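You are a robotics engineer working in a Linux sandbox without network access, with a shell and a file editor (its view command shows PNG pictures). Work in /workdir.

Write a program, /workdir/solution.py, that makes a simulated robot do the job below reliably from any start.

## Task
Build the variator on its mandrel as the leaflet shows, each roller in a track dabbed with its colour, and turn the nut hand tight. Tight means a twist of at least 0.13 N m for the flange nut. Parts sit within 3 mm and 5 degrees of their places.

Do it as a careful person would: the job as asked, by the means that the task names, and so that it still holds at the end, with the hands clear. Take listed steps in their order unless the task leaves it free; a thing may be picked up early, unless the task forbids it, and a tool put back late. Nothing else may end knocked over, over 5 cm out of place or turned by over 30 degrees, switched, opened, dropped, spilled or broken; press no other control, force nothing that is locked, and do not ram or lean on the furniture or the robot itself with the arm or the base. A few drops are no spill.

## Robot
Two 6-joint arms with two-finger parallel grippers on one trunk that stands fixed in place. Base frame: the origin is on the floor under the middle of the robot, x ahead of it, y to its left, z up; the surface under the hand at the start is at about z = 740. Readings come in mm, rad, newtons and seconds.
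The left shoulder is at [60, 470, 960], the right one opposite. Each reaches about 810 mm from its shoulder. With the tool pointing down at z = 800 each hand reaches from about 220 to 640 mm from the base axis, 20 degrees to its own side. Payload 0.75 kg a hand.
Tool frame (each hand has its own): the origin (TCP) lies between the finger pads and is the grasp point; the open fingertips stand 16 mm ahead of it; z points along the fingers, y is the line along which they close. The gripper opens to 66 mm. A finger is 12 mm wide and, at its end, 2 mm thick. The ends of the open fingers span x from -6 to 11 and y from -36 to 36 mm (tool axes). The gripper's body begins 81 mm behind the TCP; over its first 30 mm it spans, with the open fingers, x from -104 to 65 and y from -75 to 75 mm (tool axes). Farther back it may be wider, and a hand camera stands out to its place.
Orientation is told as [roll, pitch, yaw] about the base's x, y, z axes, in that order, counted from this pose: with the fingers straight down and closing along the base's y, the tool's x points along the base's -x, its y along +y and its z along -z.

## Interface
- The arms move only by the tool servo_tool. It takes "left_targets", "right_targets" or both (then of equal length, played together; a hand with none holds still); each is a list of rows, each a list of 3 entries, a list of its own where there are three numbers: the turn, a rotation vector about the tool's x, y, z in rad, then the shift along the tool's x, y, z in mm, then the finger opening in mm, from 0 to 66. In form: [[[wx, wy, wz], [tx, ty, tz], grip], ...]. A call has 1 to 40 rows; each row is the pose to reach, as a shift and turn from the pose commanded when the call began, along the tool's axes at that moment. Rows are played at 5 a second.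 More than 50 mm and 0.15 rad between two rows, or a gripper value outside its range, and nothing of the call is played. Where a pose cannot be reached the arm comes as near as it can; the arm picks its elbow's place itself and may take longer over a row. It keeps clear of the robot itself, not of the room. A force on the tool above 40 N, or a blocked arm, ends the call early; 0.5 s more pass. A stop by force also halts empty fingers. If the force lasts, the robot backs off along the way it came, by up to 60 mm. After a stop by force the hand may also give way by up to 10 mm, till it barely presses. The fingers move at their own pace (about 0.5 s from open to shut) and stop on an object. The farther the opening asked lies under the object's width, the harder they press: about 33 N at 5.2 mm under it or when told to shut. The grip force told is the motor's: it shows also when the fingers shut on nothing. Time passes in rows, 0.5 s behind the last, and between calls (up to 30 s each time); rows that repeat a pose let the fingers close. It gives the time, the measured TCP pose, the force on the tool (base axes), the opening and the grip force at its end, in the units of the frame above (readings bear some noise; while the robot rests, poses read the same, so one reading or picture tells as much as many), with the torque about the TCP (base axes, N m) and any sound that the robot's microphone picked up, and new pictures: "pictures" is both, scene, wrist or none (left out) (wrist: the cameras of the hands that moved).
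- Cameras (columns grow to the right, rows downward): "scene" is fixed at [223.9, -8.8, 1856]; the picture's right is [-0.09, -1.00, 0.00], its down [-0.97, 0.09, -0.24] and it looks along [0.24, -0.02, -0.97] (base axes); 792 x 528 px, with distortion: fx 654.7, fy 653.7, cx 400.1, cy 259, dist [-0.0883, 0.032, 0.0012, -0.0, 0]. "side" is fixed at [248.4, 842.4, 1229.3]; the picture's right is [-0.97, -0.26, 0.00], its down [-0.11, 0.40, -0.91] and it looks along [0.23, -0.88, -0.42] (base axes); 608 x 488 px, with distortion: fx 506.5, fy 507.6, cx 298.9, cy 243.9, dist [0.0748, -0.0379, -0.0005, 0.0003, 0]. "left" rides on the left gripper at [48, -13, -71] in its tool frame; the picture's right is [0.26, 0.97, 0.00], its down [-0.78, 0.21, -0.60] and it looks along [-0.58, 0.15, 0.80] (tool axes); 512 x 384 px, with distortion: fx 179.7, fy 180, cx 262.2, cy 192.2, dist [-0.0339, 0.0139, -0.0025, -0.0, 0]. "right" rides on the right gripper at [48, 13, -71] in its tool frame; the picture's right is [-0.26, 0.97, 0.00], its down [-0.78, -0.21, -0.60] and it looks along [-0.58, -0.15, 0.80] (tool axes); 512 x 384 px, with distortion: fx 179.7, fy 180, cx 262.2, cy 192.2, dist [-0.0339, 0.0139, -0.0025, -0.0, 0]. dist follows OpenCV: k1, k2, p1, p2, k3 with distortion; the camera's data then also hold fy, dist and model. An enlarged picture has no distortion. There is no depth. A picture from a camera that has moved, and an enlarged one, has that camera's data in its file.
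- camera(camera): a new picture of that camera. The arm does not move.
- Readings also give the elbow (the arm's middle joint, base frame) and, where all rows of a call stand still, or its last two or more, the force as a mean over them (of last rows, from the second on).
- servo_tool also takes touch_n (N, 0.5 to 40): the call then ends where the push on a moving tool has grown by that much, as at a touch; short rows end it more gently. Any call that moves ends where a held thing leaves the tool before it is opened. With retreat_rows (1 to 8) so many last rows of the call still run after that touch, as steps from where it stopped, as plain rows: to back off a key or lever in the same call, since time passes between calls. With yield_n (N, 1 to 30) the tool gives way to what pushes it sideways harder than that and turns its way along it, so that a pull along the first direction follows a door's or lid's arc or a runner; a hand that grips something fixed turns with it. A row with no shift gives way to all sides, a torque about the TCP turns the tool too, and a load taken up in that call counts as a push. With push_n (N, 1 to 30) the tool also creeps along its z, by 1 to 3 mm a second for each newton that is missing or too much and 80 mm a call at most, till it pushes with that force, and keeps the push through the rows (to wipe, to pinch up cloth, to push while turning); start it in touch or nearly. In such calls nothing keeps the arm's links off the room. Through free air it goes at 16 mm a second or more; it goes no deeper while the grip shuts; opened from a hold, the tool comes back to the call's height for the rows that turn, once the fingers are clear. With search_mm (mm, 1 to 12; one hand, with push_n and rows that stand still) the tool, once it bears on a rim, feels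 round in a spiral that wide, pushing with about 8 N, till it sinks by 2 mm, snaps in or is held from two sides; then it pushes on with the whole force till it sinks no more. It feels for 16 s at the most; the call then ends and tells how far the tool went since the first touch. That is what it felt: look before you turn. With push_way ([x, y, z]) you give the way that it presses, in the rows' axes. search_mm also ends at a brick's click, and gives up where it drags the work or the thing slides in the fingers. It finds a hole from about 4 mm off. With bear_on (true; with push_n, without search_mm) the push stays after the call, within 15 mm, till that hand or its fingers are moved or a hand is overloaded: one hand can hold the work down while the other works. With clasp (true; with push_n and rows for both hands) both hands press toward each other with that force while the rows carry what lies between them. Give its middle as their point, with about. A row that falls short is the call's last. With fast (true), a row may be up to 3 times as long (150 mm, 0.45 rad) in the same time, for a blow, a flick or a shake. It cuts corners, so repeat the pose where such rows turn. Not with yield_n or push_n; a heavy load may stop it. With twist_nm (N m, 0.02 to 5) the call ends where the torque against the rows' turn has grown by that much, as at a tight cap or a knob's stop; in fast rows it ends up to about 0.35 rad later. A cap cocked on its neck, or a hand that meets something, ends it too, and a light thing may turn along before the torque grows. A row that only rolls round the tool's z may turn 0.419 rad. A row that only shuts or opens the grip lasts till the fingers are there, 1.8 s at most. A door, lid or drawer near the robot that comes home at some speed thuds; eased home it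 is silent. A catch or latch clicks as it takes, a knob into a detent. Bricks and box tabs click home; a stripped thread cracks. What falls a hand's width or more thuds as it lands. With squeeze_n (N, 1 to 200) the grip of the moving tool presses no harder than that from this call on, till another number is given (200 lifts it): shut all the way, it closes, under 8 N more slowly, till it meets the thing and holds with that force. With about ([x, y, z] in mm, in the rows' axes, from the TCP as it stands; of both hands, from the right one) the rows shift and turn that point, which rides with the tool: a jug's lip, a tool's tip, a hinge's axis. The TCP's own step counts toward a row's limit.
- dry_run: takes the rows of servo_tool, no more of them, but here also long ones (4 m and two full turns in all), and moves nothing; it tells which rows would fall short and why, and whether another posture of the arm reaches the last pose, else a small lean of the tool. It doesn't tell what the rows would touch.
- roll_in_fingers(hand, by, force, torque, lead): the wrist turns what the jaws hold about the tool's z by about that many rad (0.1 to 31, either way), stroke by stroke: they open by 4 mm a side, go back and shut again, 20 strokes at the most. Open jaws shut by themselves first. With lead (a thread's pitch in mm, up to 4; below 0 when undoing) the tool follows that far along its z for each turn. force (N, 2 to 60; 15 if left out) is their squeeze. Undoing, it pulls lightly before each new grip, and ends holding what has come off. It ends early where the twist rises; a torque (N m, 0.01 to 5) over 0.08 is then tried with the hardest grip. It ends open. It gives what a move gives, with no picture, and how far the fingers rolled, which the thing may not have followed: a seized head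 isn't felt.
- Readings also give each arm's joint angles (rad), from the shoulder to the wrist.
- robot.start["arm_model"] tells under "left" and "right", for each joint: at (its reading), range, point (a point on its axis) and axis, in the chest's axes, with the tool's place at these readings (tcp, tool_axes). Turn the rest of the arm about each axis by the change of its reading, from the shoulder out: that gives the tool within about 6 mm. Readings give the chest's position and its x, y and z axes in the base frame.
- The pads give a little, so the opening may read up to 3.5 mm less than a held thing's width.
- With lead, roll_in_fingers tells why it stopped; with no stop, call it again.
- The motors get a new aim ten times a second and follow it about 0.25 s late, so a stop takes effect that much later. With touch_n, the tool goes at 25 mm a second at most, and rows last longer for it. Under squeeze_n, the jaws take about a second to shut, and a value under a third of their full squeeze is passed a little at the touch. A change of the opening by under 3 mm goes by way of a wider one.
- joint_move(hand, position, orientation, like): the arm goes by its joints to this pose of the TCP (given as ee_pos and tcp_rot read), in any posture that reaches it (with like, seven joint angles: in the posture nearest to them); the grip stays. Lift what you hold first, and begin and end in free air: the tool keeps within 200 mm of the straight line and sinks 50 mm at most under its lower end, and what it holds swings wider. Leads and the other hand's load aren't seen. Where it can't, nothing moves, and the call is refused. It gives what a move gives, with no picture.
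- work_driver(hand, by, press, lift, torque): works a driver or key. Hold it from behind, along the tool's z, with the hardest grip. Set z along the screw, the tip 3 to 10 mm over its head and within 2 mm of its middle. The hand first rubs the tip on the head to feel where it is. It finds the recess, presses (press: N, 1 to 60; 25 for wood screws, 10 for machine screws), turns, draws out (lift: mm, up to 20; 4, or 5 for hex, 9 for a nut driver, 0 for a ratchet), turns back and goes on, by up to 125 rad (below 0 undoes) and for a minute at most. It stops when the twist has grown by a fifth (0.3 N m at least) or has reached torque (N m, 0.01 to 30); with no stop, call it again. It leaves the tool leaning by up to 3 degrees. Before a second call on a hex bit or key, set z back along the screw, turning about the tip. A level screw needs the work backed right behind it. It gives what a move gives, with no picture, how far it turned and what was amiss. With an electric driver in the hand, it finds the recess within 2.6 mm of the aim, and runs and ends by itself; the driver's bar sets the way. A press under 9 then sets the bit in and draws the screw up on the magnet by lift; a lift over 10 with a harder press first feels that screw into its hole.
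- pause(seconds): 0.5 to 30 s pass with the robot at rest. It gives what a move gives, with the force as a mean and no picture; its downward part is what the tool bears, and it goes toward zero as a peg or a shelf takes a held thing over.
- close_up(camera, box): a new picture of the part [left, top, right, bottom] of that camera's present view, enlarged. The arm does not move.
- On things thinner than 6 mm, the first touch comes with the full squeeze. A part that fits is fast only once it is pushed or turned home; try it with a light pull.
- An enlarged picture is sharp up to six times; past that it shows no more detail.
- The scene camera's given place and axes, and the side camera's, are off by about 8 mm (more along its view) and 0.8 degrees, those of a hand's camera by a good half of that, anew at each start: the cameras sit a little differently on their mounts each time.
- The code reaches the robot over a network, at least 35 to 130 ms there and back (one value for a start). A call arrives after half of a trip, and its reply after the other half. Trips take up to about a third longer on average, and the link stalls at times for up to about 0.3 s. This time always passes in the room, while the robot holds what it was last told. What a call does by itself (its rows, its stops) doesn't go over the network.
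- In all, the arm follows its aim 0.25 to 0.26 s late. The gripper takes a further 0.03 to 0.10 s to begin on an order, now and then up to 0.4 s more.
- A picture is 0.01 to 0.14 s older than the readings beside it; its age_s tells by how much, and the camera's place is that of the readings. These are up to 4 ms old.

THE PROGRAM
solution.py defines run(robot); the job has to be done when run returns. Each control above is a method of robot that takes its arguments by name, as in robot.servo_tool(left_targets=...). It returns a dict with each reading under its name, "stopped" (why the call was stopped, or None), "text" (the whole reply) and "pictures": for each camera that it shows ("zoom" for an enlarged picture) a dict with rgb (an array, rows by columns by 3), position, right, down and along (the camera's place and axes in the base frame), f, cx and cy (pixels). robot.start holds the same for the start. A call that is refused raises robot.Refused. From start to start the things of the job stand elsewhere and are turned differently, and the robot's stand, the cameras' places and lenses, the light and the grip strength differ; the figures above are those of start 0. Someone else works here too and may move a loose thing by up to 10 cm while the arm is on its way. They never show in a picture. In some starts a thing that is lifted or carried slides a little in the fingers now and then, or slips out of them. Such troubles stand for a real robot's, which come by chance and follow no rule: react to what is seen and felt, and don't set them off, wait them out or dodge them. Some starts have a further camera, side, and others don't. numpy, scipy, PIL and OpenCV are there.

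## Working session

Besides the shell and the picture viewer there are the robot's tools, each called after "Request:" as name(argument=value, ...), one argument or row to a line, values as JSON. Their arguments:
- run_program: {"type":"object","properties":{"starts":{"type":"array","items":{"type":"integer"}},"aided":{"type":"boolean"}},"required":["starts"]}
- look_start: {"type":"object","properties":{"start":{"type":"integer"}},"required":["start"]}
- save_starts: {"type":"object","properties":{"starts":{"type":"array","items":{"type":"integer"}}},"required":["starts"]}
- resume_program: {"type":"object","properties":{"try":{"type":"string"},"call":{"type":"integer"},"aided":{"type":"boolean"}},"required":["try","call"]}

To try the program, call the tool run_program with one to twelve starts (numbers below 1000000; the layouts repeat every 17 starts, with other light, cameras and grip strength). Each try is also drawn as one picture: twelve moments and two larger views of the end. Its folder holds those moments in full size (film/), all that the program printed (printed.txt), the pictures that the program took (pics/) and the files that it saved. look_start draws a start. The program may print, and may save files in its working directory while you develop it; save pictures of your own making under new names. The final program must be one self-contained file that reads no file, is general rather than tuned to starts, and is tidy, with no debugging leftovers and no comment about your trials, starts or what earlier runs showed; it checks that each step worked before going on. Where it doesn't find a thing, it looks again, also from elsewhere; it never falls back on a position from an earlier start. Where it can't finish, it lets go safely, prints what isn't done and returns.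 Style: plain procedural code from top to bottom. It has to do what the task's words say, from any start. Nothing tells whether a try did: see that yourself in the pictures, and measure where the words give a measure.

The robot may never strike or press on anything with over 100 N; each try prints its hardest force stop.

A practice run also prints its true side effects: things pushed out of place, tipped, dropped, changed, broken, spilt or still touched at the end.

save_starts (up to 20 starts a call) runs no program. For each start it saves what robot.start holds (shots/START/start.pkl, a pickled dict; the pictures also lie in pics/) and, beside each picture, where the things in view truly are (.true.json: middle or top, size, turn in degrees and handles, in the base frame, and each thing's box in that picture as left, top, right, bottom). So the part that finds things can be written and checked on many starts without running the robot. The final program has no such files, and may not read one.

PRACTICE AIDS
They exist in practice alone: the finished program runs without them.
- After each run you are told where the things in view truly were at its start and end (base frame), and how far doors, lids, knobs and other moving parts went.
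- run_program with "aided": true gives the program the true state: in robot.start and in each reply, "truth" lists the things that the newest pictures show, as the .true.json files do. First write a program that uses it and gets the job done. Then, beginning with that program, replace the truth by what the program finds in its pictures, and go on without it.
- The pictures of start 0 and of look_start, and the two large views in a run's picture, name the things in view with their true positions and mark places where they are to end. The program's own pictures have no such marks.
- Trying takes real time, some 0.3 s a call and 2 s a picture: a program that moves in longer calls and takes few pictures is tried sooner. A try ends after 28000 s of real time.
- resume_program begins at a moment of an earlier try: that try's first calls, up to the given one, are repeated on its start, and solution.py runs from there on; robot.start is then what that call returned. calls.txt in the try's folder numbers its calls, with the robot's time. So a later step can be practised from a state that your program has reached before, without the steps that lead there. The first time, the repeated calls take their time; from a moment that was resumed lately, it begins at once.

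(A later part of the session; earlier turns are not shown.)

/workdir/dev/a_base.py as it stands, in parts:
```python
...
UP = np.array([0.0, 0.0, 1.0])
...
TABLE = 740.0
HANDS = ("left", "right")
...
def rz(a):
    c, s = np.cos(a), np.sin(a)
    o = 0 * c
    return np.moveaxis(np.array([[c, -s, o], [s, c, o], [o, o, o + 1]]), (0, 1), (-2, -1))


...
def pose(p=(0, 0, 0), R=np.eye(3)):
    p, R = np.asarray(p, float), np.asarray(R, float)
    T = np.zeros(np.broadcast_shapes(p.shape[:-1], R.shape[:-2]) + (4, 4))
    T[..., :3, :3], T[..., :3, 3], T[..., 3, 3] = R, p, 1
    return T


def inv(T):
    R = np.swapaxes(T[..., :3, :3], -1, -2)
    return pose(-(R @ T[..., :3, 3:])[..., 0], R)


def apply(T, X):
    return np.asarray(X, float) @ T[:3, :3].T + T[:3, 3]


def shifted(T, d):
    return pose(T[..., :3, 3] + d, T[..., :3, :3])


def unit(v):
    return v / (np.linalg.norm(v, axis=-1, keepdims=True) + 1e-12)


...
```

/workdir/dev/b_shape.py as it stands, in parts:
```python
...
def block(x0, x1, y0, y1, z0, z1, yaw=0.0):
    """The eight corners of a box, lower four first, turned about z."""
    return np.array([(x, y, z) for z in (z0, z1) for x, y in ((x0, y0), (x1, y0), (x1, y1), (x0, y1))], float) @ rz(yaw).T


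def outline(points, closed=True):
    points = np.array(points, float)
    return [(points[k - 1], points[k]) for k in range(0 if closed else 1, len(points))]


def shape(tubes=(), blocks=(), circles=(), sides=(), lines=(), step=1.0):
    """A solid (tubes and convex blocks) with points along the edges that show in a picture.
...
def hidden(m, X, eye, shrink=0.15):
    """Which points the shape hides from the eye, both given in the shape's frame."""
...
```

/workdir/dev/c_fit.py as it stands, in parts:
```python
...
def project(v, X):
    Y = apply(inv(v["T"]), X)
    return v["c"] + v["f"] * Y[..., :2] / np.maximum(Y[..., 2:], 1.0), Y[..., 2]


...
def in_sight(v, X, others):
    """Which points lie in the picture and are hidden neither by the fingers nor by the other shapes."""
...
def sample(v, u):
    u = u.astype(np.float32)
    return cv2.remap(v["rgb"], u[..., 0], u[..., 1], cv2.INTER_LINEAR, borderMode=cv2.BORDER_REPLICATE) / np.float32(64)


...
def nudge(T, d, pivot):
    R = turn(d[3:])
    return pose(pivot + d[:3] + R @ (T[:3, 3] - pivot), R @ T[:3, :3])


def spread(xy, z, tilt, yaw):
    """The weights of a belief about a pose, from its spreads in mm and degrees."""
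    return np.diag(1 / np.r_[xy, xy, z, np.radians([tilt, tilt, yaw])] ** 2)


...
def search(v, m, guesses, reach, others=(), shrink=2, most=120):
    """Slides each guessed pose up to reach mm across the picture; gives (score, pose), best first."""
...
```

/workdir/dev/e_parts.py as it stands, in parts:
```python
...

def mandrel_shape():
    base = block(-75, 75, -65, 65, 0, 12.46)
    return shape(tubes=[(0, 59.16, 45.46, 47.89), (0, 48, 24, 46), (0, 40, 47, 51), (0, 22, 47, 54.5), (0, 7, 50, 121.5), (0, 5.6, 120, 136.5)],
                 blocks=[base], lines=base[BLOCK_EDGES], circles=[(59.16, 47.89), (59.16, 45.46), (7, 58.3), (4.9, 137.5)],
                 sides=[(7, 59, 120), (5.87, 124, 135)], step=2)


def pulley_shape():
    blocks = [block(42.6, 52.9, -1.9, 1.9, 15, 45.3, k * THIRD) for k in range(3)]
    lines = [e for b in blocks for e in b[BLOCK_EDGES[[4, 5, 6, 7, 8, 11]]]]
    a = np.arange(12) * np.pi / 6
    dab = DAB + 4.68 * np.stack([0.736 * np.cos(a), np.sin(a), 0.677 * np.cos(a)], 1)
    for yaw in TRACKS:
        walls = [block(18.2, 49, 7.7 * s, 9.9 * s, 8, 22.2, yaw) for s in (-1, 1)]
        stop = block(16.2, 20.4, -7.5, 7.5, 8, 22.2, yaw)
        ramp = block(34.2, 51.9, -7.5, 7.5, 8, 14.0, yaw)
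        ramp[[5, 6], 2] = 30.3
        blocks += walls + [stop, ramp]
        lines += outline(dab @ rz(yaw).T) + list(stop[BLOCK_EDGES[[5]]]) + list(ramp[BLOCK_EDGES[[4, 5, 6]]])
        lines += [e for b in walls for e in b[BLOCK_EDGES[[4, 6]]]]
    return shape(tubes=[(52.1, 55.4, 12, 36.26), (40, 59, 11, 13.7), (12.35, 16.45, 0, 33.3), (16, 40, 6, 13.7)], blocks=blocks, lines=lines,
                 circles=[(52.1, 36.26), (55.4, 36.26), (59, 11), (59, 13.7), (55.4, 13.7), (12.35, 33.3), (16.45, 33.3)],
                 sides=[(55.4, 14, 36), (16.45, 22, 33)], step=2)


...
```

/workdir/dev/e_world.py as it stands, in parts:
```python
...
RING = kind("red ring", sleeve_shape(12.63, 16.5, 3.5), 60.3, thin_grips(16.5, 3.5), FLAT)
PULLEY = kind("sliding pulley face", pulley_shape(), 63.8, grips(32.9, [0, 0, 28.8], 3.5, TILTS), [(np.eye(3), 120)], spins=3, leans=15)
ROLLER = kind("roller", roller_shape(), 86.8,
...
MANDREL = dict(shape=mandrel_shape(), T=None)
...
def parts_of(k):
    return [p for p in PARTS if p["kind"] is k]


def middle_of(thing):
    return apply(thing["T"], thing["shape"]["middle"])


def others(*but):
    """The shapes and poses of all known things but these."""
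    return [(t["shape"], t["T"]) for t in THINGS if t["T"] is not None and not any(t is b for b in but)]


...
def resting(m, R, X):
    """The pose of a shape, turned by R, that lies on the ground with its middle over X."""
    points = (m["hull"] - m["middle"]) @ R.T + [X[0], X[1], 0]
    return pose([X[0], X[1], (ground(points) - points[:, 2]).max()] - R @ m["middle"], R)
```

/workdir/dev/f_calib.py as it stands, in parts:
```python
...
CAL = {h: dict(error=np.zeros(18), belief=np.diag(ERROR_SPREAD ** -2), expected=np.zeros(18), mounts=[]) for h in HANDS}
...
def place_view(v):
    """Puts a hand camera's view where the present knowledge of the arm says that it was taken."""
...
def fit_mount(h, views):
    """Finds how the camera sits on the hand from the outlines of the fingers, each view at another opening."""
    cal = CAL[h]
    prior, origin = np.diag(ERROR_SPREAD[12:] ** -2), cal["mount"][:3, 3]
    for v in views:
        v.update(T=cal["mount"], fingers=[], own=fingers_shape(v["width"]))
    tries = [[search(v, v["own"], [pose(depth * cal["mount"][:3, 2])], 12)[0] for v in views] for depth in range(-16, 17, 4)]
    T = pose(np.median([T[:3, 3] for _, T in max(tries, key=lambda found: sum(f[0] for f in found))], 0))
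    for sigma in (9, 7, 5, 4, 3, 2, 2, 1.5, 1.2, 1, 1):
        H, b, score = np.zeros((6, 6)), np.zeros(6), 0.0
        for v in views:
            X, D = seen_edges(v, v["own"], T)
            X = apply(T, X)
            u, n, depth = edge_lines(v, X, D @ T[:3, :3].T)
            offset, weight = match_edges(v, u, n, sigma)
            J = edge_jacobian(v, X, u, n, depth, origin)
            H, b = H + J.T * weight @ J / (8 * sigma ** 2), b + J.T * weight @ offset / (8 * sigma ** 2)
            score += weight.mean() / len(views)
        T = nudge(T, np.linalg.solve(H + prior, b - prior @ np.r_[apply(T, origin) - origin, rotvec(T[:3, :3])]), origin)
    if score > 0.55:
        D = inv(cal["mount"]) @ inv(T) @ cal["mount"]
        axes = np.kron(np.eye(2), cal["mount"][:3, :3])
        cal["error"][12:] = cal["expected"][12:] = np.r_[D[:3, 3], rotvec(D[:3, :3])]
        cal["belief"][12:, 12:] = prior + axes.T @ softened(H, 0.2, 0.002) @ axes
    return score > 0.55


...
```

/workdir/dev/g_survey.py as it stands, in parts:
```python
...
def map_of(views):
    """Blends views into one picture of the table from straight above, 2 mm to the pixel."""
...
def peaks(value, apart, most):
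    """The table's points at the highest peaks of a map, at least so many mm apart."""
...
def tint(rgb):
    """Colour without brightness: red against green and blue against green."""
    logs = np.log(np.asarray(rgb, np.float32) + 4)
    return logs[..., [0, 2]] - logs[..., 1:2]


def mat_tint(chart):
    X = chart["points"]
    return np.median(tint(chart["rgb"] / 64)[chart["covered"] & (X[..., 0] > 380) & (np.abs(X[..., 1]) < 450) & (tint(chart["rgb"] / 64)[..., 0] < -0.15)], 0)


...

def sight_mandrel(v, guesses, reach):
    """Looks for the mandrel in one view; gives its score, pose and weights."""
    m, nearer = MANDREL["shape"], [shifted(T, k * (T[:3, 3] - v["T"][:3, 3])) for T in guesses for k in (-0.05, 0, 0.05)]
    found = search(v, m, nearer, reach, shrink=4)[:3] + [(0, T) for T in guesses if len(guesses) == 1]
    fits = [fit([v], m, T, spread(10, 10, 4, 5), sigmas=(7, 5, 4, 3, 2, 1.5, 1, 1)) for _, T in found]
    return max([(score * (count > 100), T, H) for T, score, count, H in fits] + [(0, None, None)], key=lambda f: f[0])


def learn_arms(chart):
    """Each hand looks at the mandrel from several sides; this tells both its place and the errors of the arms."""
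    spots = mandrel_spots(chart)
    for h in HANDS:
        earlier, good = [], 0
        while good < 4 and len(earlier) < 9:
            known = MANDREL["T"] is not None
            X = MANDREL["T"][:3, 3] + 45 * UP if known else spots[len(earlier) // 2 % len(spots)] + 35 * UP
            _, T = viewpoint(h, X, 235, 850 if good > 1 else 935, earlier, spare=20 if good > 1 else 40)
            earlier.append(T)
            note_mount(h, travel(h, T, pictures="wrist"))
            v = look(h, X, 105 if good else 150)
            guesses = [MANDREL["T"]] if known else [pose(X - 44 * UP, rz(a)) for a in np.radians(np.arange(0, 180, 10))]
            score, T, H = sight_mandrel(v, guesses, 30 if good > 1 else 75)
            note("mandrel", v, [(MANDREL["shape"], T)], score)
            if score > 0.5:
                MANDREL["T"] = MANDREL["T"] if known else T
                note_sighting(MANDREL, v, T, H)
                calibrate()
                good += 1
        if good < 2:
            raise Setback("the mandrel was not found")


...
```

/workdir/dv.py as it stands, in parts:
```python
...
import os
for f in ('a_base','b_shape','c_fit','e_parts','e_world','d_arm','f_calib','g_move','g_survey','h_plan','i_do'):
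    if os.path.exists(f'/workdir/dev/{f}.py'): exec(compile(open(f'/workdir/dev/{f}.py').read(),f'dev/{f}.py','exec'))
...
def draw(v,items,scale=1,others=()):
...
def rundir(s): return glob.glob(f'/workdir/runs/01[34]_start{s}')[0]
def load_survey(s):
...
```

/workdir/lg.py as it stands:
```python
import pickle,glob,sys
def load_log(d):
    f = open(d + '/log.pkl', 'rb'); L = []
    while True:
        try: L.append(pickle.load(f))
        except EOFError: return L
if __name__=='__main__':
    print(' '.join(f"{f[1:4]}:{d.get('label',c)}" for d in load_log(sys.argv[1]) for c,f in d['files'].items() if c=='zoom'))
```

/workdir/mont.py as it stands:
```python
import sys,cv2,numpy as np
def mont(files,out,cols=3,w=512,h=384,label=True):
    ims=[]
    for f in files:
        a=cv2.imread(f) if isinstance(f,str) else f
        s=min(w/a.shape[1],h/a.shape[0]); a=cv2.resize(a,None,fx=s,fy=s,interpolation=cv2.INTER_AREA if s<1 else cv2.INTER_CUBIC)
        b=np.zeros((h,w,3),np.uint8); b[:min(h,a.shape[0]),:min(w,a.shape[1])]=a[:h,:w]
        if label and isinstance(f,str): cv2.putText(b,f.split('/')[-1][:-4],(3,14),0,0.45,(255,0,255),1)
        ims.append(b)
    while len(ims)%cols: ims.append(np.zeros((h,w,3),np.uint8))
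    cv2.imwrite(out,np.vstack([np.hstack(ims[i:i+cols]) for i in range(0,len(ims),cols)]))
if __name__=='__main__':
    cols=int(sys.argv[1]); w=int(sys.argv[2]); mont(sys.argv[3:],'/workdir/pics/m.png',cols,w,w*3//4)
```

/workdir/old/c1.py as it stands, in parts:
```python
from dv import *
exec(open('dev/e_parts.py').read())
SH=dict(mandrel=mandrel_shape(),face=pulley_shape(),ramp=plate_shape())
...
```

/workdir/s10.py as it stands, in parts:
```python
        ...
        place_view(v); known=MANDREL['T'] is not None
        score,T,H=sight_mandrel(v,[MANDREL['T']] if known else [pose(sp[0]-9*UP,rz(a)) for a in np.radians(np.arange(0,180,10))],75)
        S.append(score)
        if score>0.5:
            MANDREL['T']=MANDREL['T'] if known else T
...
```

View /workdir/pics/m.png

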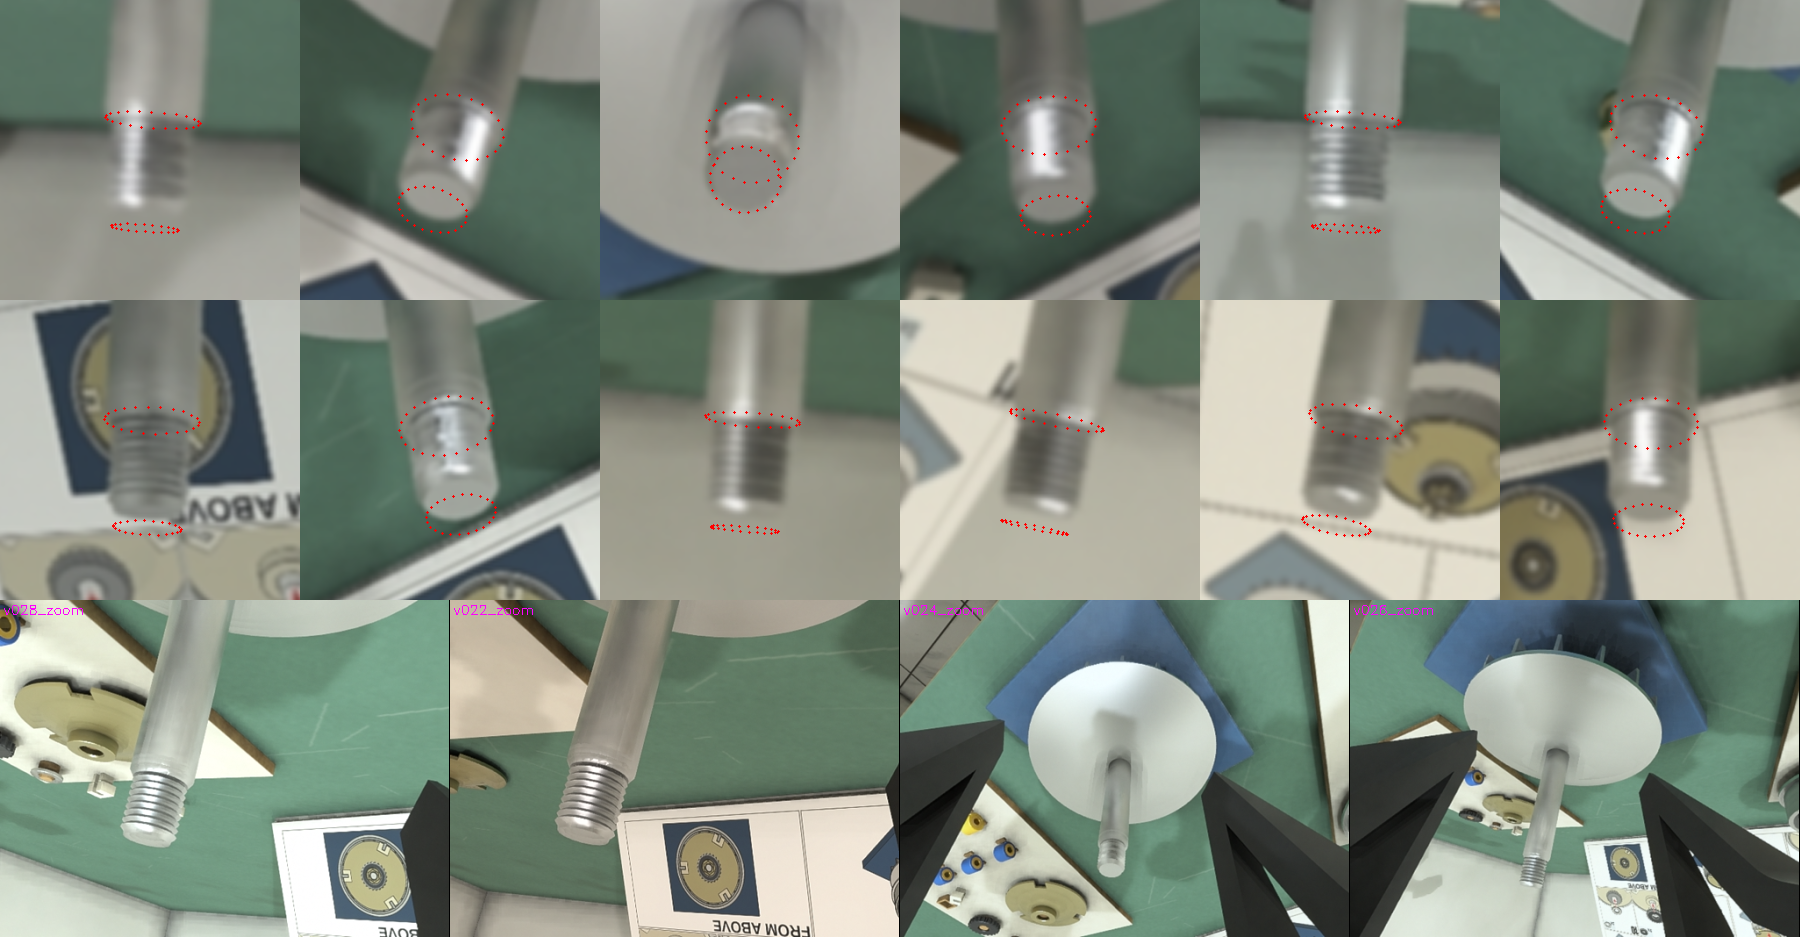

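```bash
cd /workdir
python3 - <<'E'
s=open('dev/e_parts.py').read()
a=s.index('def mandrel_shape'); b=s.index('def pulley_shape')
s=s[:a]+'''def mandrel_shape():
    base = block(-75, 75, -65, 65, 2.9, 14.9)
    cone = [(0, r, 49, 62.9 - 0.214 * r) for r in (15, 22, 30, 40, 50)]
    return shape(tubes=[(0, 59.16, 47.86, 50.29), (0, 48, 26, 48), (0, 7, 52, 123.9), (0, 5.6, 122, 136.6)] + cone, blocks=[base],
                 lines=base[BLOCK_EDGES], circles=[(59.16, 50.29), (59.16, 47.86), (7, 60.7), (4.8, 137.5)],
                 sides=[(7, 62, 122), (5.87, 126, 136)], step=2)


'''+s[b:]
open('dev/e_parts.py','w').write(s)
s=open('dev/e_world.py').read()
for a,b in (('58.3,','60.7,'),('60.3,','62.7,'),('63.8,','66.2,'),('86.8,','89.2,'),('96.3,','98.7,'),('91.35,','93.75,'),('114.3,','116.7,'),('121.3,','123.7,'),('123.75,','126.15,')): 
    assert a in s; s=s.replace(a,b)
open('dev/e_world.py','w').write(s)
E
sed -i 's/return score > 0.55/return bool(score > 0.55)/' dev/f_calib.py
python3 s10.py $(seq 17 33) | grep -v dM
cat > s13.py <<'E'
from dv import *
ims=[]
for s,ks in ((23,(0,1,3,7)),(18,(4,)),(28,(0,)),(29,(0,)),(27,(1,))):
    V,truth=load_survey(s); C,Ts=pickle.load(open(rundir(s)+'/cal2.pkl','rb')); CAL.update(C); M=Ts[1]
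    for k in ks:
        v=place_view(V['mandrel'][k]); ims.append(draw(v,[(MANDREL['shape'],M)]))
mont(ims,'pics/m.png',4,480,360)
E
python3 s13.py
```

```text
17 [True, True] [-5. -8.] [0.77 0.82 0.7  0.77 0.73 0.67 0.79 0.79] misfit [5, 3, 2, 2, 1, 2, 3, 1, 1, 1, 1, 1, 0, 4, 12, 0, 0, 0, 0, 0, 0, 0] 3.2
18 [True, True] [ 10. -22.] [0.82 0.8  0.85 0.78 0.32 0.31 0.31 0.25] misfit [4, 5, 2, 6, 1, 1, 1, 1, 1, 0, 2, 1, 3, 0] 2.7
19 [True, True] [6. 4.] [0.78 0.81 0.84 0.75 0.76 0.78 0.73 0.76] misfit [1, 0, 1, 2, 3, 0, 5, 1, 1, 0, 1, 1, 0, 1, 0, 1, 0, 0, 0, 0] 2.6
20 [True, True] [0. 0.] [0.82 0.81 0.84 0.73 0.85 0.8  0.78 0.81] misfit [1, 2, 1, 1, 1, 5, 3, 2, 0, 1, 1, 1, 0, 1, 0, 0, 0, 0, 1, 1, 1, 2, 2, 1] 2.6
21 [True, True] [ 1. -3.] [0.85 0.81 0.79 0.77 0.83 0.77 0.77 0.81] misfit [2, 0, 2, 8, 0, 3, 3, 1, 0, 3, 1, 1, 0, 0, 3, 0, 4, 0, 1, 0, 1, 2, 3, 0, 0, 1, 0, 0] 2.7
22 [True, True] [  2. -13.] [0.4  0.66 0.55 0.57 0.53 0.58 0.59 0.69] misfit [1, 11, 11, 23, 6, 396, 42, 0, 0, 0, 6, 1, 2, 2, 1, 1, 1, 1, 0, 1] 2.8
23 [True, True] [23. 13.] [0.57 0.53 0.49 0.49 0.55 0.54 0.63 0.57] misfit [49, 1, 1, 77, 6, 1052, 0, 0, 0, 0, 0, 1, 0, 0, 0, 13, 2, 0, 0, 1, 2] 2.8
24 [True, True] [15.  7.] [0.78 0.83 0.76 0.79 0.81 0.79 0.74 0.79] misfit [2, 2, 1, 3, 1, 2, 2, 1, 0, 0, 0, 0, 0, 7, 8, 0, 0, 0, 0, 0, 0, 0, 1] 2.7
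25 [True, True] [-3.  2.] [0.77 0.79 0.84 0.75 0.45 0.79 0.8  0.85] misfit [3, 5, 1, 4, 2, 2, 1, 1, 2, 2, 2, 161, 11, 4, 1, 6, 0, 0, 0, 0, 0, 0, 0] 2.8
26 [True, True] [-6. -8.] [0.79 0.81 0.77 0.78 0.83 0.81 0.82 0.8 ] misfit [0, 1, 1, 1, 1, 1, 1, 1, 0, 0, 0, 0, 0, 1, 1, 1, 1, 0, 1, 0, 0, 0, 3] 2.7
27 [True, True] [-20.  -2.] [0.78 0.8  0.8  0.73 0.8  0.78 0.72 0.79] misfit [0, 2, 2, 5, 1, 2, 2, 0, 1, 0, 1, 2, 13, 1, 0, 0, 0, 0, 0, 0, 0, 0, 1] 2.7
28 [True, True] [16.  5.] [0.35 0.76 0.81 0.78 0.79 0.77 0.75 0.77] misfit [3, 4, 1, 1, 0, 5, 6, 14, 3, 1, 1, 2, 21, 1, 70, 77, 23, 0, 6, 1, 1, 0, 0, 0, 0] 2.8
29 [True, True] [-16.  -5.] [0.77 0.76 0.8  0.72 0.79 0.75 0.76 0.74] misfit [5, 3, 4, 3, 2, 0, 4, 2, 1, 0, 0, 1, 3, 1, 2, 0, 1, 1, 1, 0, 0, 1, 0] 2.7
30 [True, True] [0. 8.] [0.77 0.83 0.83 0.71 0.81 0.87 0.81 0.84] misfit [9, 1, 1, 3, 1, 1, 4, 5, 1, 1, 1, 43, 20, 2, 1, 0, 0, 0, 0, 0, 0, 0] 2.7
31 [True, True] [ 0. -8.] [0.81 0.81 0.75 0.73 0.77 0.81 0.77 0.75] misfit [1, 0, 1, 2, 1, 2, 2, 1, 0, 1, 0, 0, 0, 5, 3, 13, 0, 1, 3, 0, 1, 1, 0, 1, 2, 4] 2.6
32 [True, True] [17. 12.] [0.8  0.83 0.83 0.77 0.83 0.83 0.82 0.79] misfit [0, 1, 0, 2, 3, 2, 3, 2, 3, 2, 1, 1, 0, 0, 0, 1, 1, 0, 1, 1, 2] 2.6
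33 [True, True] [1. 5.] [0.8  0.83 0.76 0.82 0.43 0.73 0.79 0.77] misfit [2, 2, 1, 1, 4, 1, 3, 1, 1, 1, 3, 10, 2, 1, 0, 0, 0, 1, 0, 1] 2.6
```

View /workdir/pics/m.png

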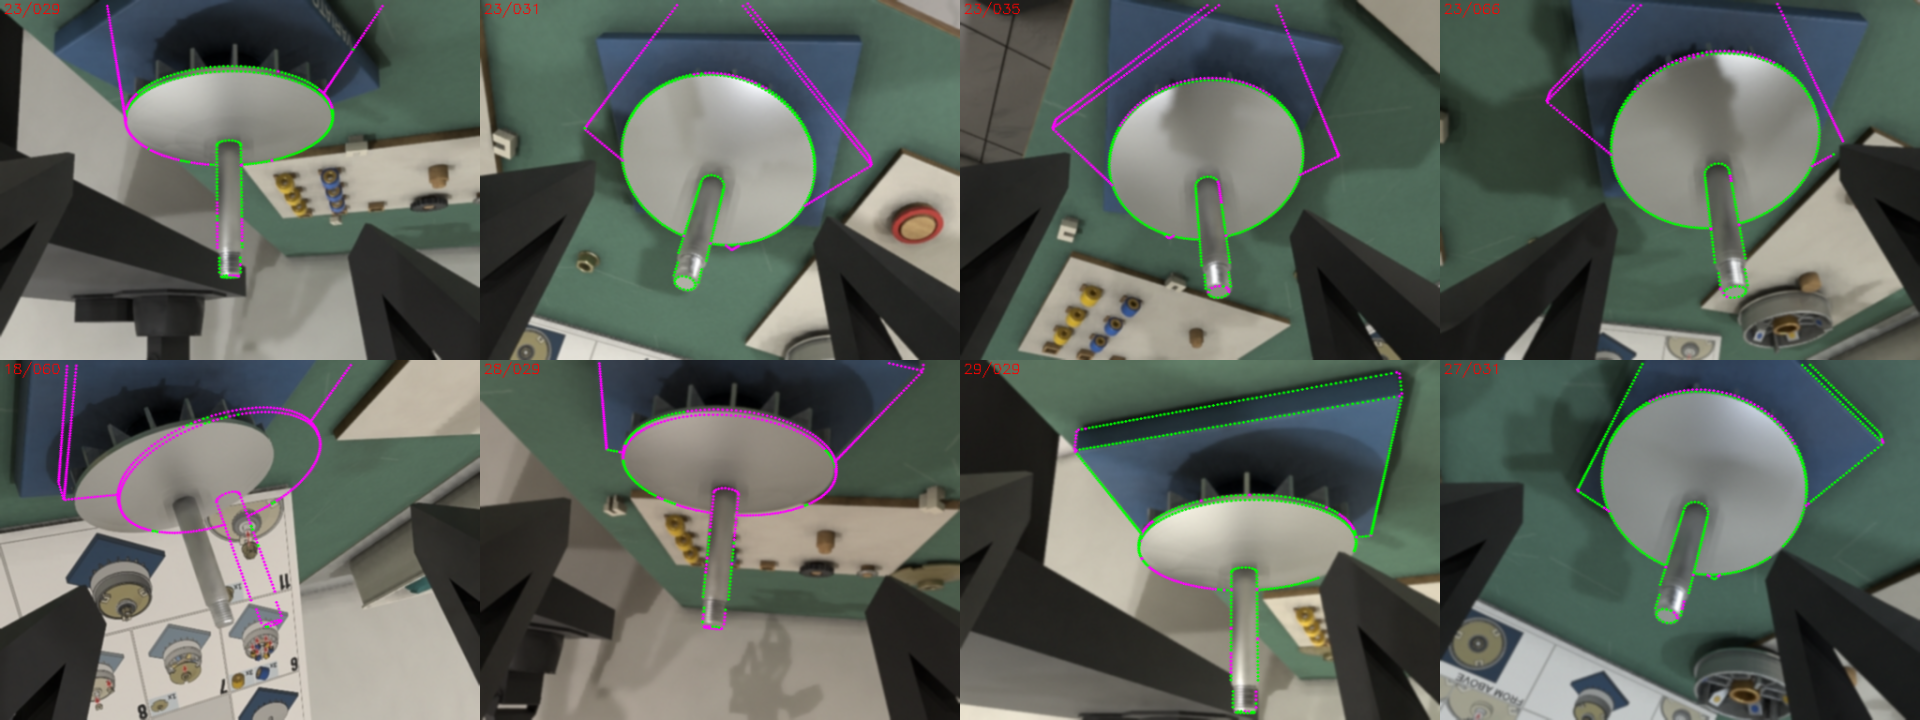

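```bash
cd /workdir; python3 - <<'E'
s=open('dev/g_survey.py').read()
a=s.index('def sight_mandrel'); b=s.index('def learn_arms')
s=s[:a]+'''def leaning(T, angle, pivot, count=4):
    """The pose and its like, tipped by the angle to several sides."""
    return [T] + [nudge(T, np.r_[0, 0, 0, angle * rz(2 * np.pi * k / count)[0]], pivot) for k in range(count)]


def sight_mandrel(v, T, reach):
    """Looks for the mandrel's round part in one view, then for its base; gives score, pose and weights."""
    m, middle = MANDREL["shape"], T[:3, 3] + 50 * UP
    on_base = m["X"][:, 2] < 20
    top, base = (dict(m, X=m["X"][k], D=m["D"][k], sides=sides) for k, sides in ((~on_base, m["sides"]), (on_base, m["sides"][:0])))
    guesses = [shifted(L, k * (middle - v["T"][:3, 3])) for L in leaning(T, 0.07, middle) for k in (-0.07, -0.025, 0.025, 0.07)]
    starts = [T] + [G for _, G in search(v, top, guesses, reach, shrink=4)[:4]]
    R, score, count, H = max((fit([v], top, G, spread(10, 10, 4, 1), sigmas=(7, 5, 3.5, 2.5, 1.5, 1)) for G in starts), key=lambda f: f[1] * (f[2] > 80))
    turns = search(v, base, [R @ pose(R=rz(a)) for a in np.radians(np.arange(-90, 90, 3))], 2, shrink=4)
    fits = [fit([v], m, G, spread(10, 10, 4, 5), sigmas=(5, 3.5, 2.5, 1.5, 1, 1)) for G in [R] + [G for _, G in turns[:2]]]
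    R, score, count, H = max(fits, key=lambda f: f[1])
    return score * (count > 120), R, H


'''+s[b:]
s=s.replace('''            guesses = [MANDREL["T"]] if known else [pose(X - 44 * UP, rz(a)) for a in np.radians(np.arange(0, 180, 10))]
            score, T, H = sight_mandrel(v, guesses, 30 if good > 1 else 75)''','''            score, T, H = sight_mandrel(v, MANDREL["T"] if known else pose(X - 44 * UP), 30 if good > 1 else 75)''')
s=s.replace("            if score > 0.5:\n                MANDREL","            if score > 0.62:\n                MANDREL")
open('dev/g_survey.py','w').write(s)
s=open('s10.py').read()
s=s.replace("[MANDREL['T']] if known else [pose(sp[0]-9*UP,rz(a)) for a in np.radians(np.arange(0,180,10))]","MANDREL['T'] if known else pose(sp[0]-9*UP)").replace('score>0.5','score>0.62')
open('s10.py','w').write(s)
E
python3 s10.py $(seq 17 33) | grep -v dM
```

```text
17 [True, True] [-5. -8.] [0.77 0.83 0.7  0.77 0.73 0.67 0.79 0.79] misfit [5, 3, 2, 2, 1, 2, 3, 1, 1, 1, 1, 1, 0, 4, 12, 0, 0, 0, 0, 0, 0, 0] 4.1
18 [True, True] [ 10. -22.] [0.82 0.8  0.85 0.78 0.41 0.82 0.85 0.81] misfit [3, 5, 2, 7, 2, 4, 3, 1, 1, 1, 1, 1, 0, 2, 1, 3, 1, 3, 3, 2, 2, 0, 0, 15] 3.4
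19 [True, True] [6. 4.] [0.78 0.81 0.84 0.75 0.76 0.78 0.73 0.76] misfit [1, 0, 1, 2, 3, 0, 5, 1, 1, 0, 1, 1, 0, 1, 0, 1, 0, 0, 0, 0] 3.4
20 [True, True] [0. 0.] [0.82 0.81 0.84 0.73 0.85 0.8  0.78 0.81] misfit [1, 2, 1, 1, 1, 5, 3, 2, 0, 1, 1, 1, 0, 1, 0, 0, 0, 0, 1, 1, 1, 2, 2, 1] 3.5
21 [True, True] [ 1. -3.] [0.85 0.81 0.79 0.77 0.83 0.77 0.77 0.8 ] misfit [2, 0, 2, 8, 0, 2, 3, 1, 0, 3, 1, 1, 0, 0, 3, 0, 4, 0, 1, 0, 1, 2, 3, 0, 0, 1, 0, 0] 3.5
22 [True, True] [  2. -13.] [0.77 0.79 0.72 0.72 0.79 0.75 0.78 0.8 ] misfit [1, 1, 2, 2, 3, 11, 3, 5, 0, 0, 0, 1, 0, 1, 2, 1, 1, 1, 1, 1, 1] 3.4
23 [True, True] [23. 13.] [0.67 0.85 0.79 0.76 0.79 0.8  0.79 0.8 ] misfit [5, 2, 2, 2, 1, 5, 2, 2, 0, 1, 0, 0, 0, 0, 0, 0, 0, 12, 3, 1, 0, 1] 3.6
24 [True, True] [15.  7.] [0.78 0.82 0.75 0.79 0.81 0.79 0.74 0.79] misfit [2, 2, 1, 3, 1, 2, 2, 1, 0, 0, 0, 0, 0, 7, 8, 0, 0, 0, 0, 0, 0, 0, 1] 3.4
25 [True, True] [-3.  2.] [0.77 0.79 0.84 0.75 0.82 0.8  0.8  0.85] misfit [3, 5, 1, 4, 2, 3, 2, 2, 1, 2, 2, 2, 90, 11, 4, 1, 6, 0, 0, 0, 0, 0, 0, 0] 3.4
26 [True, True] [-6. -8.] [0.79 0.8  0.77 0.78 0.83 0.81 0.82 0.8 ] misfit [0, 1, 1, 1, 1, 2, 1, 1, 0, 0, 0, 0, 0, 1, 1, 1, 1, 0, 1, 0, 0, 0, 3] 3.4
27 [True, True] [-20.  -2.] [0.79 0.8  0.8  0.73 0.8  0.78 0.72 0.79] misfit [0, 2, 2, 4, 1, 2, 2, 0, 1, 0, 1, 2, 14, 1, 0, 1, 0, 0, 0, 0, 0, 0, 1] 3.5
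28 [True, True] [16.  5.] [0.34 0.76 0.8  0.78 0.8  0.77 0.75 0.77] misfit [3, 5, 1, 1, 0, 5, 6, 14, 3, 1, 1, 2, 21, 1, 70, 76, 23, 0, 6, 1, 1, 0, 0, 0, 0] 3.5
29 [True, True] [-16.  -5.] [0.77 0.76 0.8  0.72 0.79 0.75 0.75 0.74] misfit [5, 4, 3, 3, 2, 1, 4, 2, 1, 0, 0, 1, 1, 2, 0, 1, 2, 1, 0, 0, 1, 0] 3.8
30 [True, True] [0. 8.] [0.77 0.83 0.83 0.71 0.81 0.87 0.81 0.84] misfit [9, 1, 1, 3, 1, 1, 4, 5, 1, 1, 1, 47, 20, 2, 1, 0, 0, 0, 0, 0, 0, 0] 3.9
31 [True, True] [ 0. -8.] [0.81 0.81 0.75 0.73 0.77 0.81 0.77 0.75] misfit [1, 0, 1, 2, 1, 2, 2, 1, 0, 1, 0, 0, 0, 5, 3, 13, 0, 1, 3, 0, 1, 1, 0, 1, 2, 4] 3.9
32 [True, True] [17. 12.] [0.79 0.83 0.83 0.77 0.83 0.82 0.81 0.79] misfit [0, 1, 0, 2, 3, 2, 3, 2, 4, 2, 1, 1, 0, 0, 0, 1, 1, 0, 1, 1, 2] 3.8
33 [True, True] [1. 5.] [0.8  0.82 0.76 0.82 0.73 0.74 0.79 0.77] misfit [2, 2, 1, 1, 2, 11, 2, 6, 1, 1, 1, 3, 10, 2, 0, 0, 1, 0, 1, 0, 0] 3.9
```

```bash
cd /workdir; cat > dev/h_find.py <<'E'


# ---------------------------------------------------------------- finding the parts

def colour_of(v, m, T):
    """The colour of what a view shows within a shape's outline."""
    middle, eye = apply(T, m["middle"]), v["T"][:3, 3]
    grid = np.stack(np.meshgrid(*[np.linspace(-1, 1, 26)] * 2), -1).reshape(-1, 2) * m["radius"]
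    across = np.linalg.svd((middle - eye)[None])[2][1:]
    X = middle + grid @ across
    X = X[hidden(m, apply(inv(T), eye + 2 * (X - eye)), apply(inv(T), eye), 0.6)]
    X = X[in_sight(v, X, [])]
    return np.median(sample(v, project(v, X)[0][None])[0], 0) if len(X) else np.zeros(3)


def views_of(views, X, radius, most=2):
    """The views that show the surroundings of a point, the steepest first."""
    ring = X + radius * np.array([(0, 0, 0), (1, 0, 0), (0, 1, 0), (-1, 0, 0), (0, -1, 0)])
    rated = [(in_sight(v, ring, []).mean() * 3 + unit(v["T"][:3, 3] - X)[2], k) for k, v in enumerate(views)]
    return [views[k] for rating, k in sorted(rated, reverse=True)[:most] if rating > 1.8]


def table_mask(chart):
    """Which cells of the map belong to the table top."""
    mat = (np.linalg.norm(tint(chart["rgb"] / 64) - mat_tint(chart), axis=2) < 0.17) & chart["covered"]
    count, labels, stats, _ = cv2.connectedComponentsWithStats(cv2.morphologyEx(mat.astype(np.uint8), cv2.MORPH_OPEN, np.ones((5, 5))))
    points = [np.argwhere(labels == k)[:, ::-1] for k in range(1, count) if stats[k, 4] > 0.15 * stats[1:, 4].max()]
    points += [project(MAP, apply(b["T"], b["shape"]["hull"]))[0] for b in BOARDS.values()]
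    return cv2.fillConvexPoly(np.zeros(mat.shape, np.uint8), cv2.convexHull(np.vstack(points).astype(np.int32)), 1)


def unexplained(chart):
    """How much each cell of the map looks like a small thing that is not known yet."""
    logs = np.log(chart["rgb"].astype(np.float32) / 64 + 25)
    gx, gy = cv2.Sobel(logs, -1, 1, 0), cv2.Sobel(logs, -1, 0, 1)
    free = cv2.erode(table_mask(chart), np.ones((5, 5)))
    outlines = [apply(T, m["hull"]) for m, T in others(*BOARDS.values())]
    for board in BOARDS.values():
        corners = board["shape"]["hull"][:4]
        outlines += [apply(board["T"], c + [[0, 0, 9]] * 3) for c in corners]
        outlines += list(apply(board["T"], board["shape"]["hull"][8:]).reshape(-1, 8, 3)[:len(board["shape"]["normal"]) - 1])
        outlines += list(apply(board["T"], board["shape"]["hull"][8 * len(board["shape"]["normal"]):]).reshape(-1, 48, 3))
    for X in outlines:
        hull = cv2.convexHull(project(MAP, X)[0].round().astype(np.int32))
        cv2.polylines(cv2.fillConvexPoly(free, hull, 0), [hull], True, 0, int(4 + 0.12 * min(X[:, 2].max() - TABLE, 70)))
    xx, yy, xy = (cv2.GaussianBlur((a * b).sum(2) * free, (0, 0), 3.5) for a, b in ((gx, gx), (gy, gy), (gx, gy)))
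    return np.sqrt(np.maximum((xx + yy) / 2 - np.hypot((xx - yy) / 2, xy), 0)) * free


def rest_guesses(k, X):
    """The ways in which a kind of part may lie at a spot."""
    m = k["shape"]
    turns = [rz(a) @ R for R, period in k["rests"] for a in np.radians(np.arange(0, period, 8 if k["leans"] else 15))]
    return [resting(m, R, X) for R in turns]


def best_fit(views, k, starts, solids, belief):
    sigmas = np.clip(np.array([1.6, 1.0, 0.6, 0.3, 0, 0]) * views[0]["f"] / np.linalg.norm(views[0]["T"][:3, 3] - starts[0][:3, 3]), [3, 2, 1.5, 1.2, 1, 1], 9)
    fits = [fit(views, k["shape"], T, belief, solids, sigmas) for T in starts]
    return max(((score * min(1, count / 25), T) for T, score, count, _ in fits), key=lambda f: f[0])


def match(views, k, guesses, reach, solids):
    """The best of the guesses about a part, each slid up to reach mm and fitted: (score, pose)."""
    v, m = views[0], k["shape"]
    scale = v["f"] / np.linalg.norm(v["T"][:3, 3] - guesses[0][:3, 3])
    shrink = int(np.clip(round(scale * (1.6 if k["leans"] else 0.8)), 1, 6))
    found = search(v, m, guesses, reach, solids, shrink)
    if k["leans"]:
        tipped = [L for _, T in found[:3] for a in (0.5, 1.1) for L in leaning(T, a * k["leans"], apply(T, m["middle"]), 6)[1:]]
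        tipped = [resting(m, L[:3, :3], apply(L, m["middle"])) for L in tipped]
        found = sorted(found + search(v, m, tipped, 12, solids, shrink), key=lambda f: -f[0])
    if not found:
        return 0.0, guesses[0]
    return best_fit(views, k, [T for _, T in found[:5]], solids, spread(5, 4, 8, 10))
E
sed -i "s/'g_survey','h_plan'/'g_survey','h_find','h_plan'/" dv.py
cat > s14.py <<'E'
from dv import *
ims=[]
for s in map(int,sys.argv[1:]):
    V,truth=load_survey(s); C,Ts=pickle.load(open(rundir(s)+'/cal2.pkl','rb')); CAL.update(C)
    for t,T in zip(THINGS,Ts): t['T']=T
    t0=time.process_time(); S=V['survey']; chart=map_of(S); out=[]
    for h in HANDS:
        for k,c,T in STANDS[h]:
            T=BOARDS[h]['T']@T; vs=views_of(S,T[:3,3],20); p=[p for p in parts_of(k) if p['T'] is None][0]
            sc,p['T']=best_fit(vs,k,[T],others(),spread(2,1,1,2)); out.append((sc,np.linalg.norm(p['T'][:3,3]-T[:3,3])))
    print(s,'stands',np.array(out).T[0],np.array(out).T[1].max().round(1))
    for k,nm in ((PULLEY,'pulley face'),(PLATE,'ramp')):
        p=parts_of(k)[0]; best=[]
        f=[x for y in (380,100,-180,-400) for x in search(chart,k['shape'],[pose([500,y,745],rz(a)) for a in np.radians(range(0,120,15))],230,shrink=2)[:1]]
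        for a,T in f:
            vs=views_of(S,T[:3,3]+20*UP,50)
            if vs: best.append((*match(vs,k,rest_guesses(k,T[:3,3]),25,others()),a))
        best.sort(key=lambda b:-b[0]); p['T']=best[0][1]; t=[t for t in truth if nm in t['name']][0]
        print('   ',nm,np.array([(b[0],b[2]) for b in best]).ravel(),(middle_of(p)-t['centre']).round(),np.degrees(np.arccos(p['T'][2,2])).round(),t['tilt'])
    u=unexplained(chart); im=draw(chart,[]); im[table_mask(chart)==0]//=2
    P=peaks(u,24,9); vals=[]
    for n,X in enumerate(P):
        q=project(MAP,X)[0].round().astype(int); vals.append(u[q[1],q[0]]); cv2.circle(im,tuple(q),9,(0,0,255) if n<5 else (255,0,0),1); cv2.putText(im,str(n),tuple(q+[9,0]),0,.4,(0,0,255))
    print('    spots',np.array(vals),round(time.process_time()-t0,1)); cv2.putText(im,str(s),(3,14),0,.5,(0,0,255)); ims.append(im)
mont(ims,'pics/m.png',3,600,366)
E
python3 s14.py $(seq 17 33)
```

```text
17 stands [0.87 0.89 0.4  0.76 0.58 0.55 0.78 0.65 0.64 0.63] 2.8
    pulley face [0.76 0.12 0.76 0.13 0.08 0.1  0.08 0.09] [-4.  5.  0.] 0.0 0
    ramp [0.8  0.2  0.8  0.2  0.27 0.11 0.15 0.11] [0. 3. 0.] 5.0 6
    spots [2.75 2.02 1.98 1.64 1.5  1.27 1.27 0.99 0.98] 5.2
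18 stands [0.89 0.84 0.41 0.73 0.71 0.68 0.64 0.38 0.58 0.64] 2.8
    pulley face [0.7  0.13 0.13 0.1  0.09 0.09 0.08 0.11] [4. 8. 1.] 0.0 0
    ramp [0.81 0.18 0.81 0.18 0.18 0.13 0.15 0.11] [ 6. 10.  0.] 10.0 10
    spots [2.81 2.22 2.1  1.89 1.76 1.63 1.59 1.57 1.55] 5.0
19 stands [0.82 0.83 0.38 0.75 0.65 0.59 0.5  0.67 0.57 0.52] 2.4
    pulley face [0.74 0.12 0.15 0.17 0.15 0.16 0.09 0.08] [ 1. -2.  1.] 0.0 0
    ramp [0.64 0.16 0.64 0.17 0.34 0.12 0.16 0.12] [ 1. -3. -2.] 1.0 0
    spots [2.81 1.8  1.77 1.65 1.51 1.49 1.48 1.43 1.4 ] 5.1
20 stands [0.84 0.86 0.46 0.81 0.8  0.8  0.62 0.56 0.7  0.7 ] 6.1
    pulley face [0.92 0.1  0.75 0.12 0.12 0.09 0.08 0.1 ] [-152. -289.   -5.] 2.0 0
    ramp [0.8  0.2  0.8  0.2  0.16 0.11 0.15 0.12] [-3.  3.  1.] 7.0 7
    spots [2.64 1.99 1.97 1.95 1.88 1.81 1.8  1.7  1.56] 4.7
21 stands [0.9  0.76 0.42 0.78 0.8  0.57 0.62 0.71 0.7  0.61] 3.7
    pulley face [0.77 0.11 0.13 0.08 0.12 0.08 0.07 0.11] [-3.  1.  0.] 1.0 1
    ramp [0.81 0.2  0.81 0.21 0.3  0.14 0.09 0.11] [-4.  1. -0.] 8.0 8
    spots [2.9  2.75 1.75 1.74 1.57 1.5  1.37 1.32 1.3 ] 5.3
22 stands [0.87 0.82 0.41 0.78 0.72 0.61 0.6  0.64 0.58 0.7 ] 3.6
    pulley face [0.72 0.13 0.72 0.12 0.22 0.1  0.1  0.08] [-2.  6. -0.] 0.0 0
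    ramp [0.85 0.24 0.4  0.11 0.19 0.11 0.09 0.15] [-0.  4.  1.] 0.0 0
    spots [2.65 2.57 2.31 2.2  1.75 1.74 1.65 1.63 1.58] 5.3
23 stands [0.91 0.86 0.38 0.73 0.79 0.59 0.53 0.72 0.67 0.61] 2.6
    pulley face [0.73 0.1  0.22 0.12 0.12 0.09 0.11 0.09] [-4. -4.  0.] 0.0 0
    ramp [0.78 0.19 0.78 0.2  0.46 0.12 0.45 0.12] [-7. -5.  1.] 6.0 6
    spots [2.72 2.64 2.34 2.24 1.88 1.83 1.78 1.65 1.62] 4.9
24 stands [0.94 0.86 0.39 0.76 0.63 0.55 0.6  0.56 0.51 0.72] 3.1
    pulley face [0.8  0.12 0.8  0.12 0.18 0.17 0.18 0.16] [-3. -2. -1.] 16.0 16
    ramp [0.72 0.16 0.72 0.17 0.16 0.13 0.12 0.13] [-4. -3. -2.] 1.0 0
    spots [2.68 2.53 2.43 2.37 2.2  1.94 1.91 1.82 1.78] 4.9
25 stands [0.93 0.87 0.48 0.8  0.75 0.62 0.55 0.61 0.67 0.74] 2.7
    pulley face [0.78 0.14 0.78 0.13 0.1  0.08 0.1  0.09] [ 1. -3.  0.] 0.0 0
    ramp [0.8  0.21 0.79 0.21 0.15 0.13 0.15 0.14] [-2. -5.  1.] 6.0 6
    spots [1.82 1.71 1.7  1.67 1.28 1.22 1.05 1.01 1.  ] 5.5
26 stands [0.92 0.8  0.4  0.76 0.61 0.74 0.65 0.63 0.66 0.67] 2.5
    pulley face [0.82 0.14 0.82 0.15 0.11 0.09 0.09 0.09] [ 2.  2. -0.] 0.0 0
    ramp [0.74 0.2  0.74 0.19 0.67 0.14 0.14 0.12] [1. 2. 1.] 0.0 0
    spots [2.55 1.81 1.75 1.68 1.66 1.53 1.44 1.37 1.29] 4.7
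27 stands [0.84 0.82 0.43 0.75 0.79 0.61 0.56 0.72 0.65 0.54] 2.6
    pulley face [0.69 0.1  0.19 0.17 0.18 0.16 0.14 0.08] [2. 3. 1.] 0.0 0
    ramp [0.74 0.17 0.74 0.17 0.18 0.12 0.16 0.13] [ 6.  2. -2.] 1.0 0
    spots [2.58 2.47 1.86 1.72 1.59 1.56 1.53 1.43 1.38] 4.5
28 stands [0.95 0.79 0.35 0.7  0.73 0.62 0.59 0.62 0.65 0.65] 2.8
    pulley face [0.68 0.13 0.67 0.12 0.19 0.1  0.11 0.09] [-2. -2. -1.] 1.0 0
    ramp [0.76 0.19 0.76 0.19 0.29 0.14 0.27 0.14] [-3. -4.  0.] 5.0 5
    spots [2.54 2.04 1.92 1.84 1.72 1.7  1.48 1.25 1.05] 4.3
29 stands [0.84 0.82 0.4  0.81 0.62 0.52 0.63 0.59 0.49 0.72] 3.1
    pulley face [0.74 0.11 0.34 0.1  0.33 0.1  0.11 0.11] [4. 5. 0.] 0.0 0
    ramp [0.86 0.22 0.86 0.23 0.16 0.13 0.   0.13] [ 6.  4. -0.] 0.0 0
    spots [2.53 2.38 2.28 2.09 2.04 1.86 1.79 1.71 1.69] 4.1
30 stands [0.86 0.91 0.49 0.84 0.65 0.59 0.63 0.6  0.6  0.53] 2.8
    pulley face [0.74 0.12 0.74 0.13 0.15 0.14 0.13 0.14] [ 1. -2.  1.] 0.0 0
    ramp [0.8  0.16 0.77 0.16 0.2  0.11 0.19 0.11] [-0. -2.  1.] 0.0 0
    spots [3.03 2.11 1.97 1.94 1.54 1.46 1.37 1.22 1.15] 5.7
31 stands [0.89 0.79 0.38 0.75 0.63 0.6  0.77 0.65 0.61 0.67] 4.2
    pulley face [0.73 0.12 0.31 0.09 0.1  0.11 0.1  0.1 ] [-0.  5. -0.] 19.0 18
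    ramp [0.7  0.22 0.7  0.21 0.39 0.12 0.15 0.12] [ 4.  5. -1.] 2.0 0
    spots [2.65 2.64 2.24 1.94 1.9  1.74 1.72 1.71 1.71] 5.0
32 stands [0.85 0.84 0.43 0.76 0.68 0.62 0.56 0.69 0.62 0.7 ] 2.5
    pulley face [0.76 0.1  0.55 0.11 0.52 0.11 0.14 0.09] [-0. -6.  1.] 0.0 0
    ramp [0.88 0.23 0.88 0.23 0.44 0.12 0.22 0.13] [-5. -5.  1.] 0.0 0
    spots [2.67 2.2  1.83 1.73 1.27 1.18 1.08 1.05 1.04] 4.5
33 stands [0.85 0.88 0.54 0.83 0.64 0.7  0.6  0.73 0.76 0.62] 3.2
    pulley face [0.76 0.11 0.76 0.12 0.38 0.1  0.12 0.09] [ 1. -0. -0.] 0.0 0
    ramp [0.8  0.19 0.8  0.2  0.13 0.12 0.   0.14] [-1. -2.  1.] 6.0 6
    spots [2.53 2.21 1.7  1.69 1.66 1.56 1.56 1.45 1.31] 5.3
```

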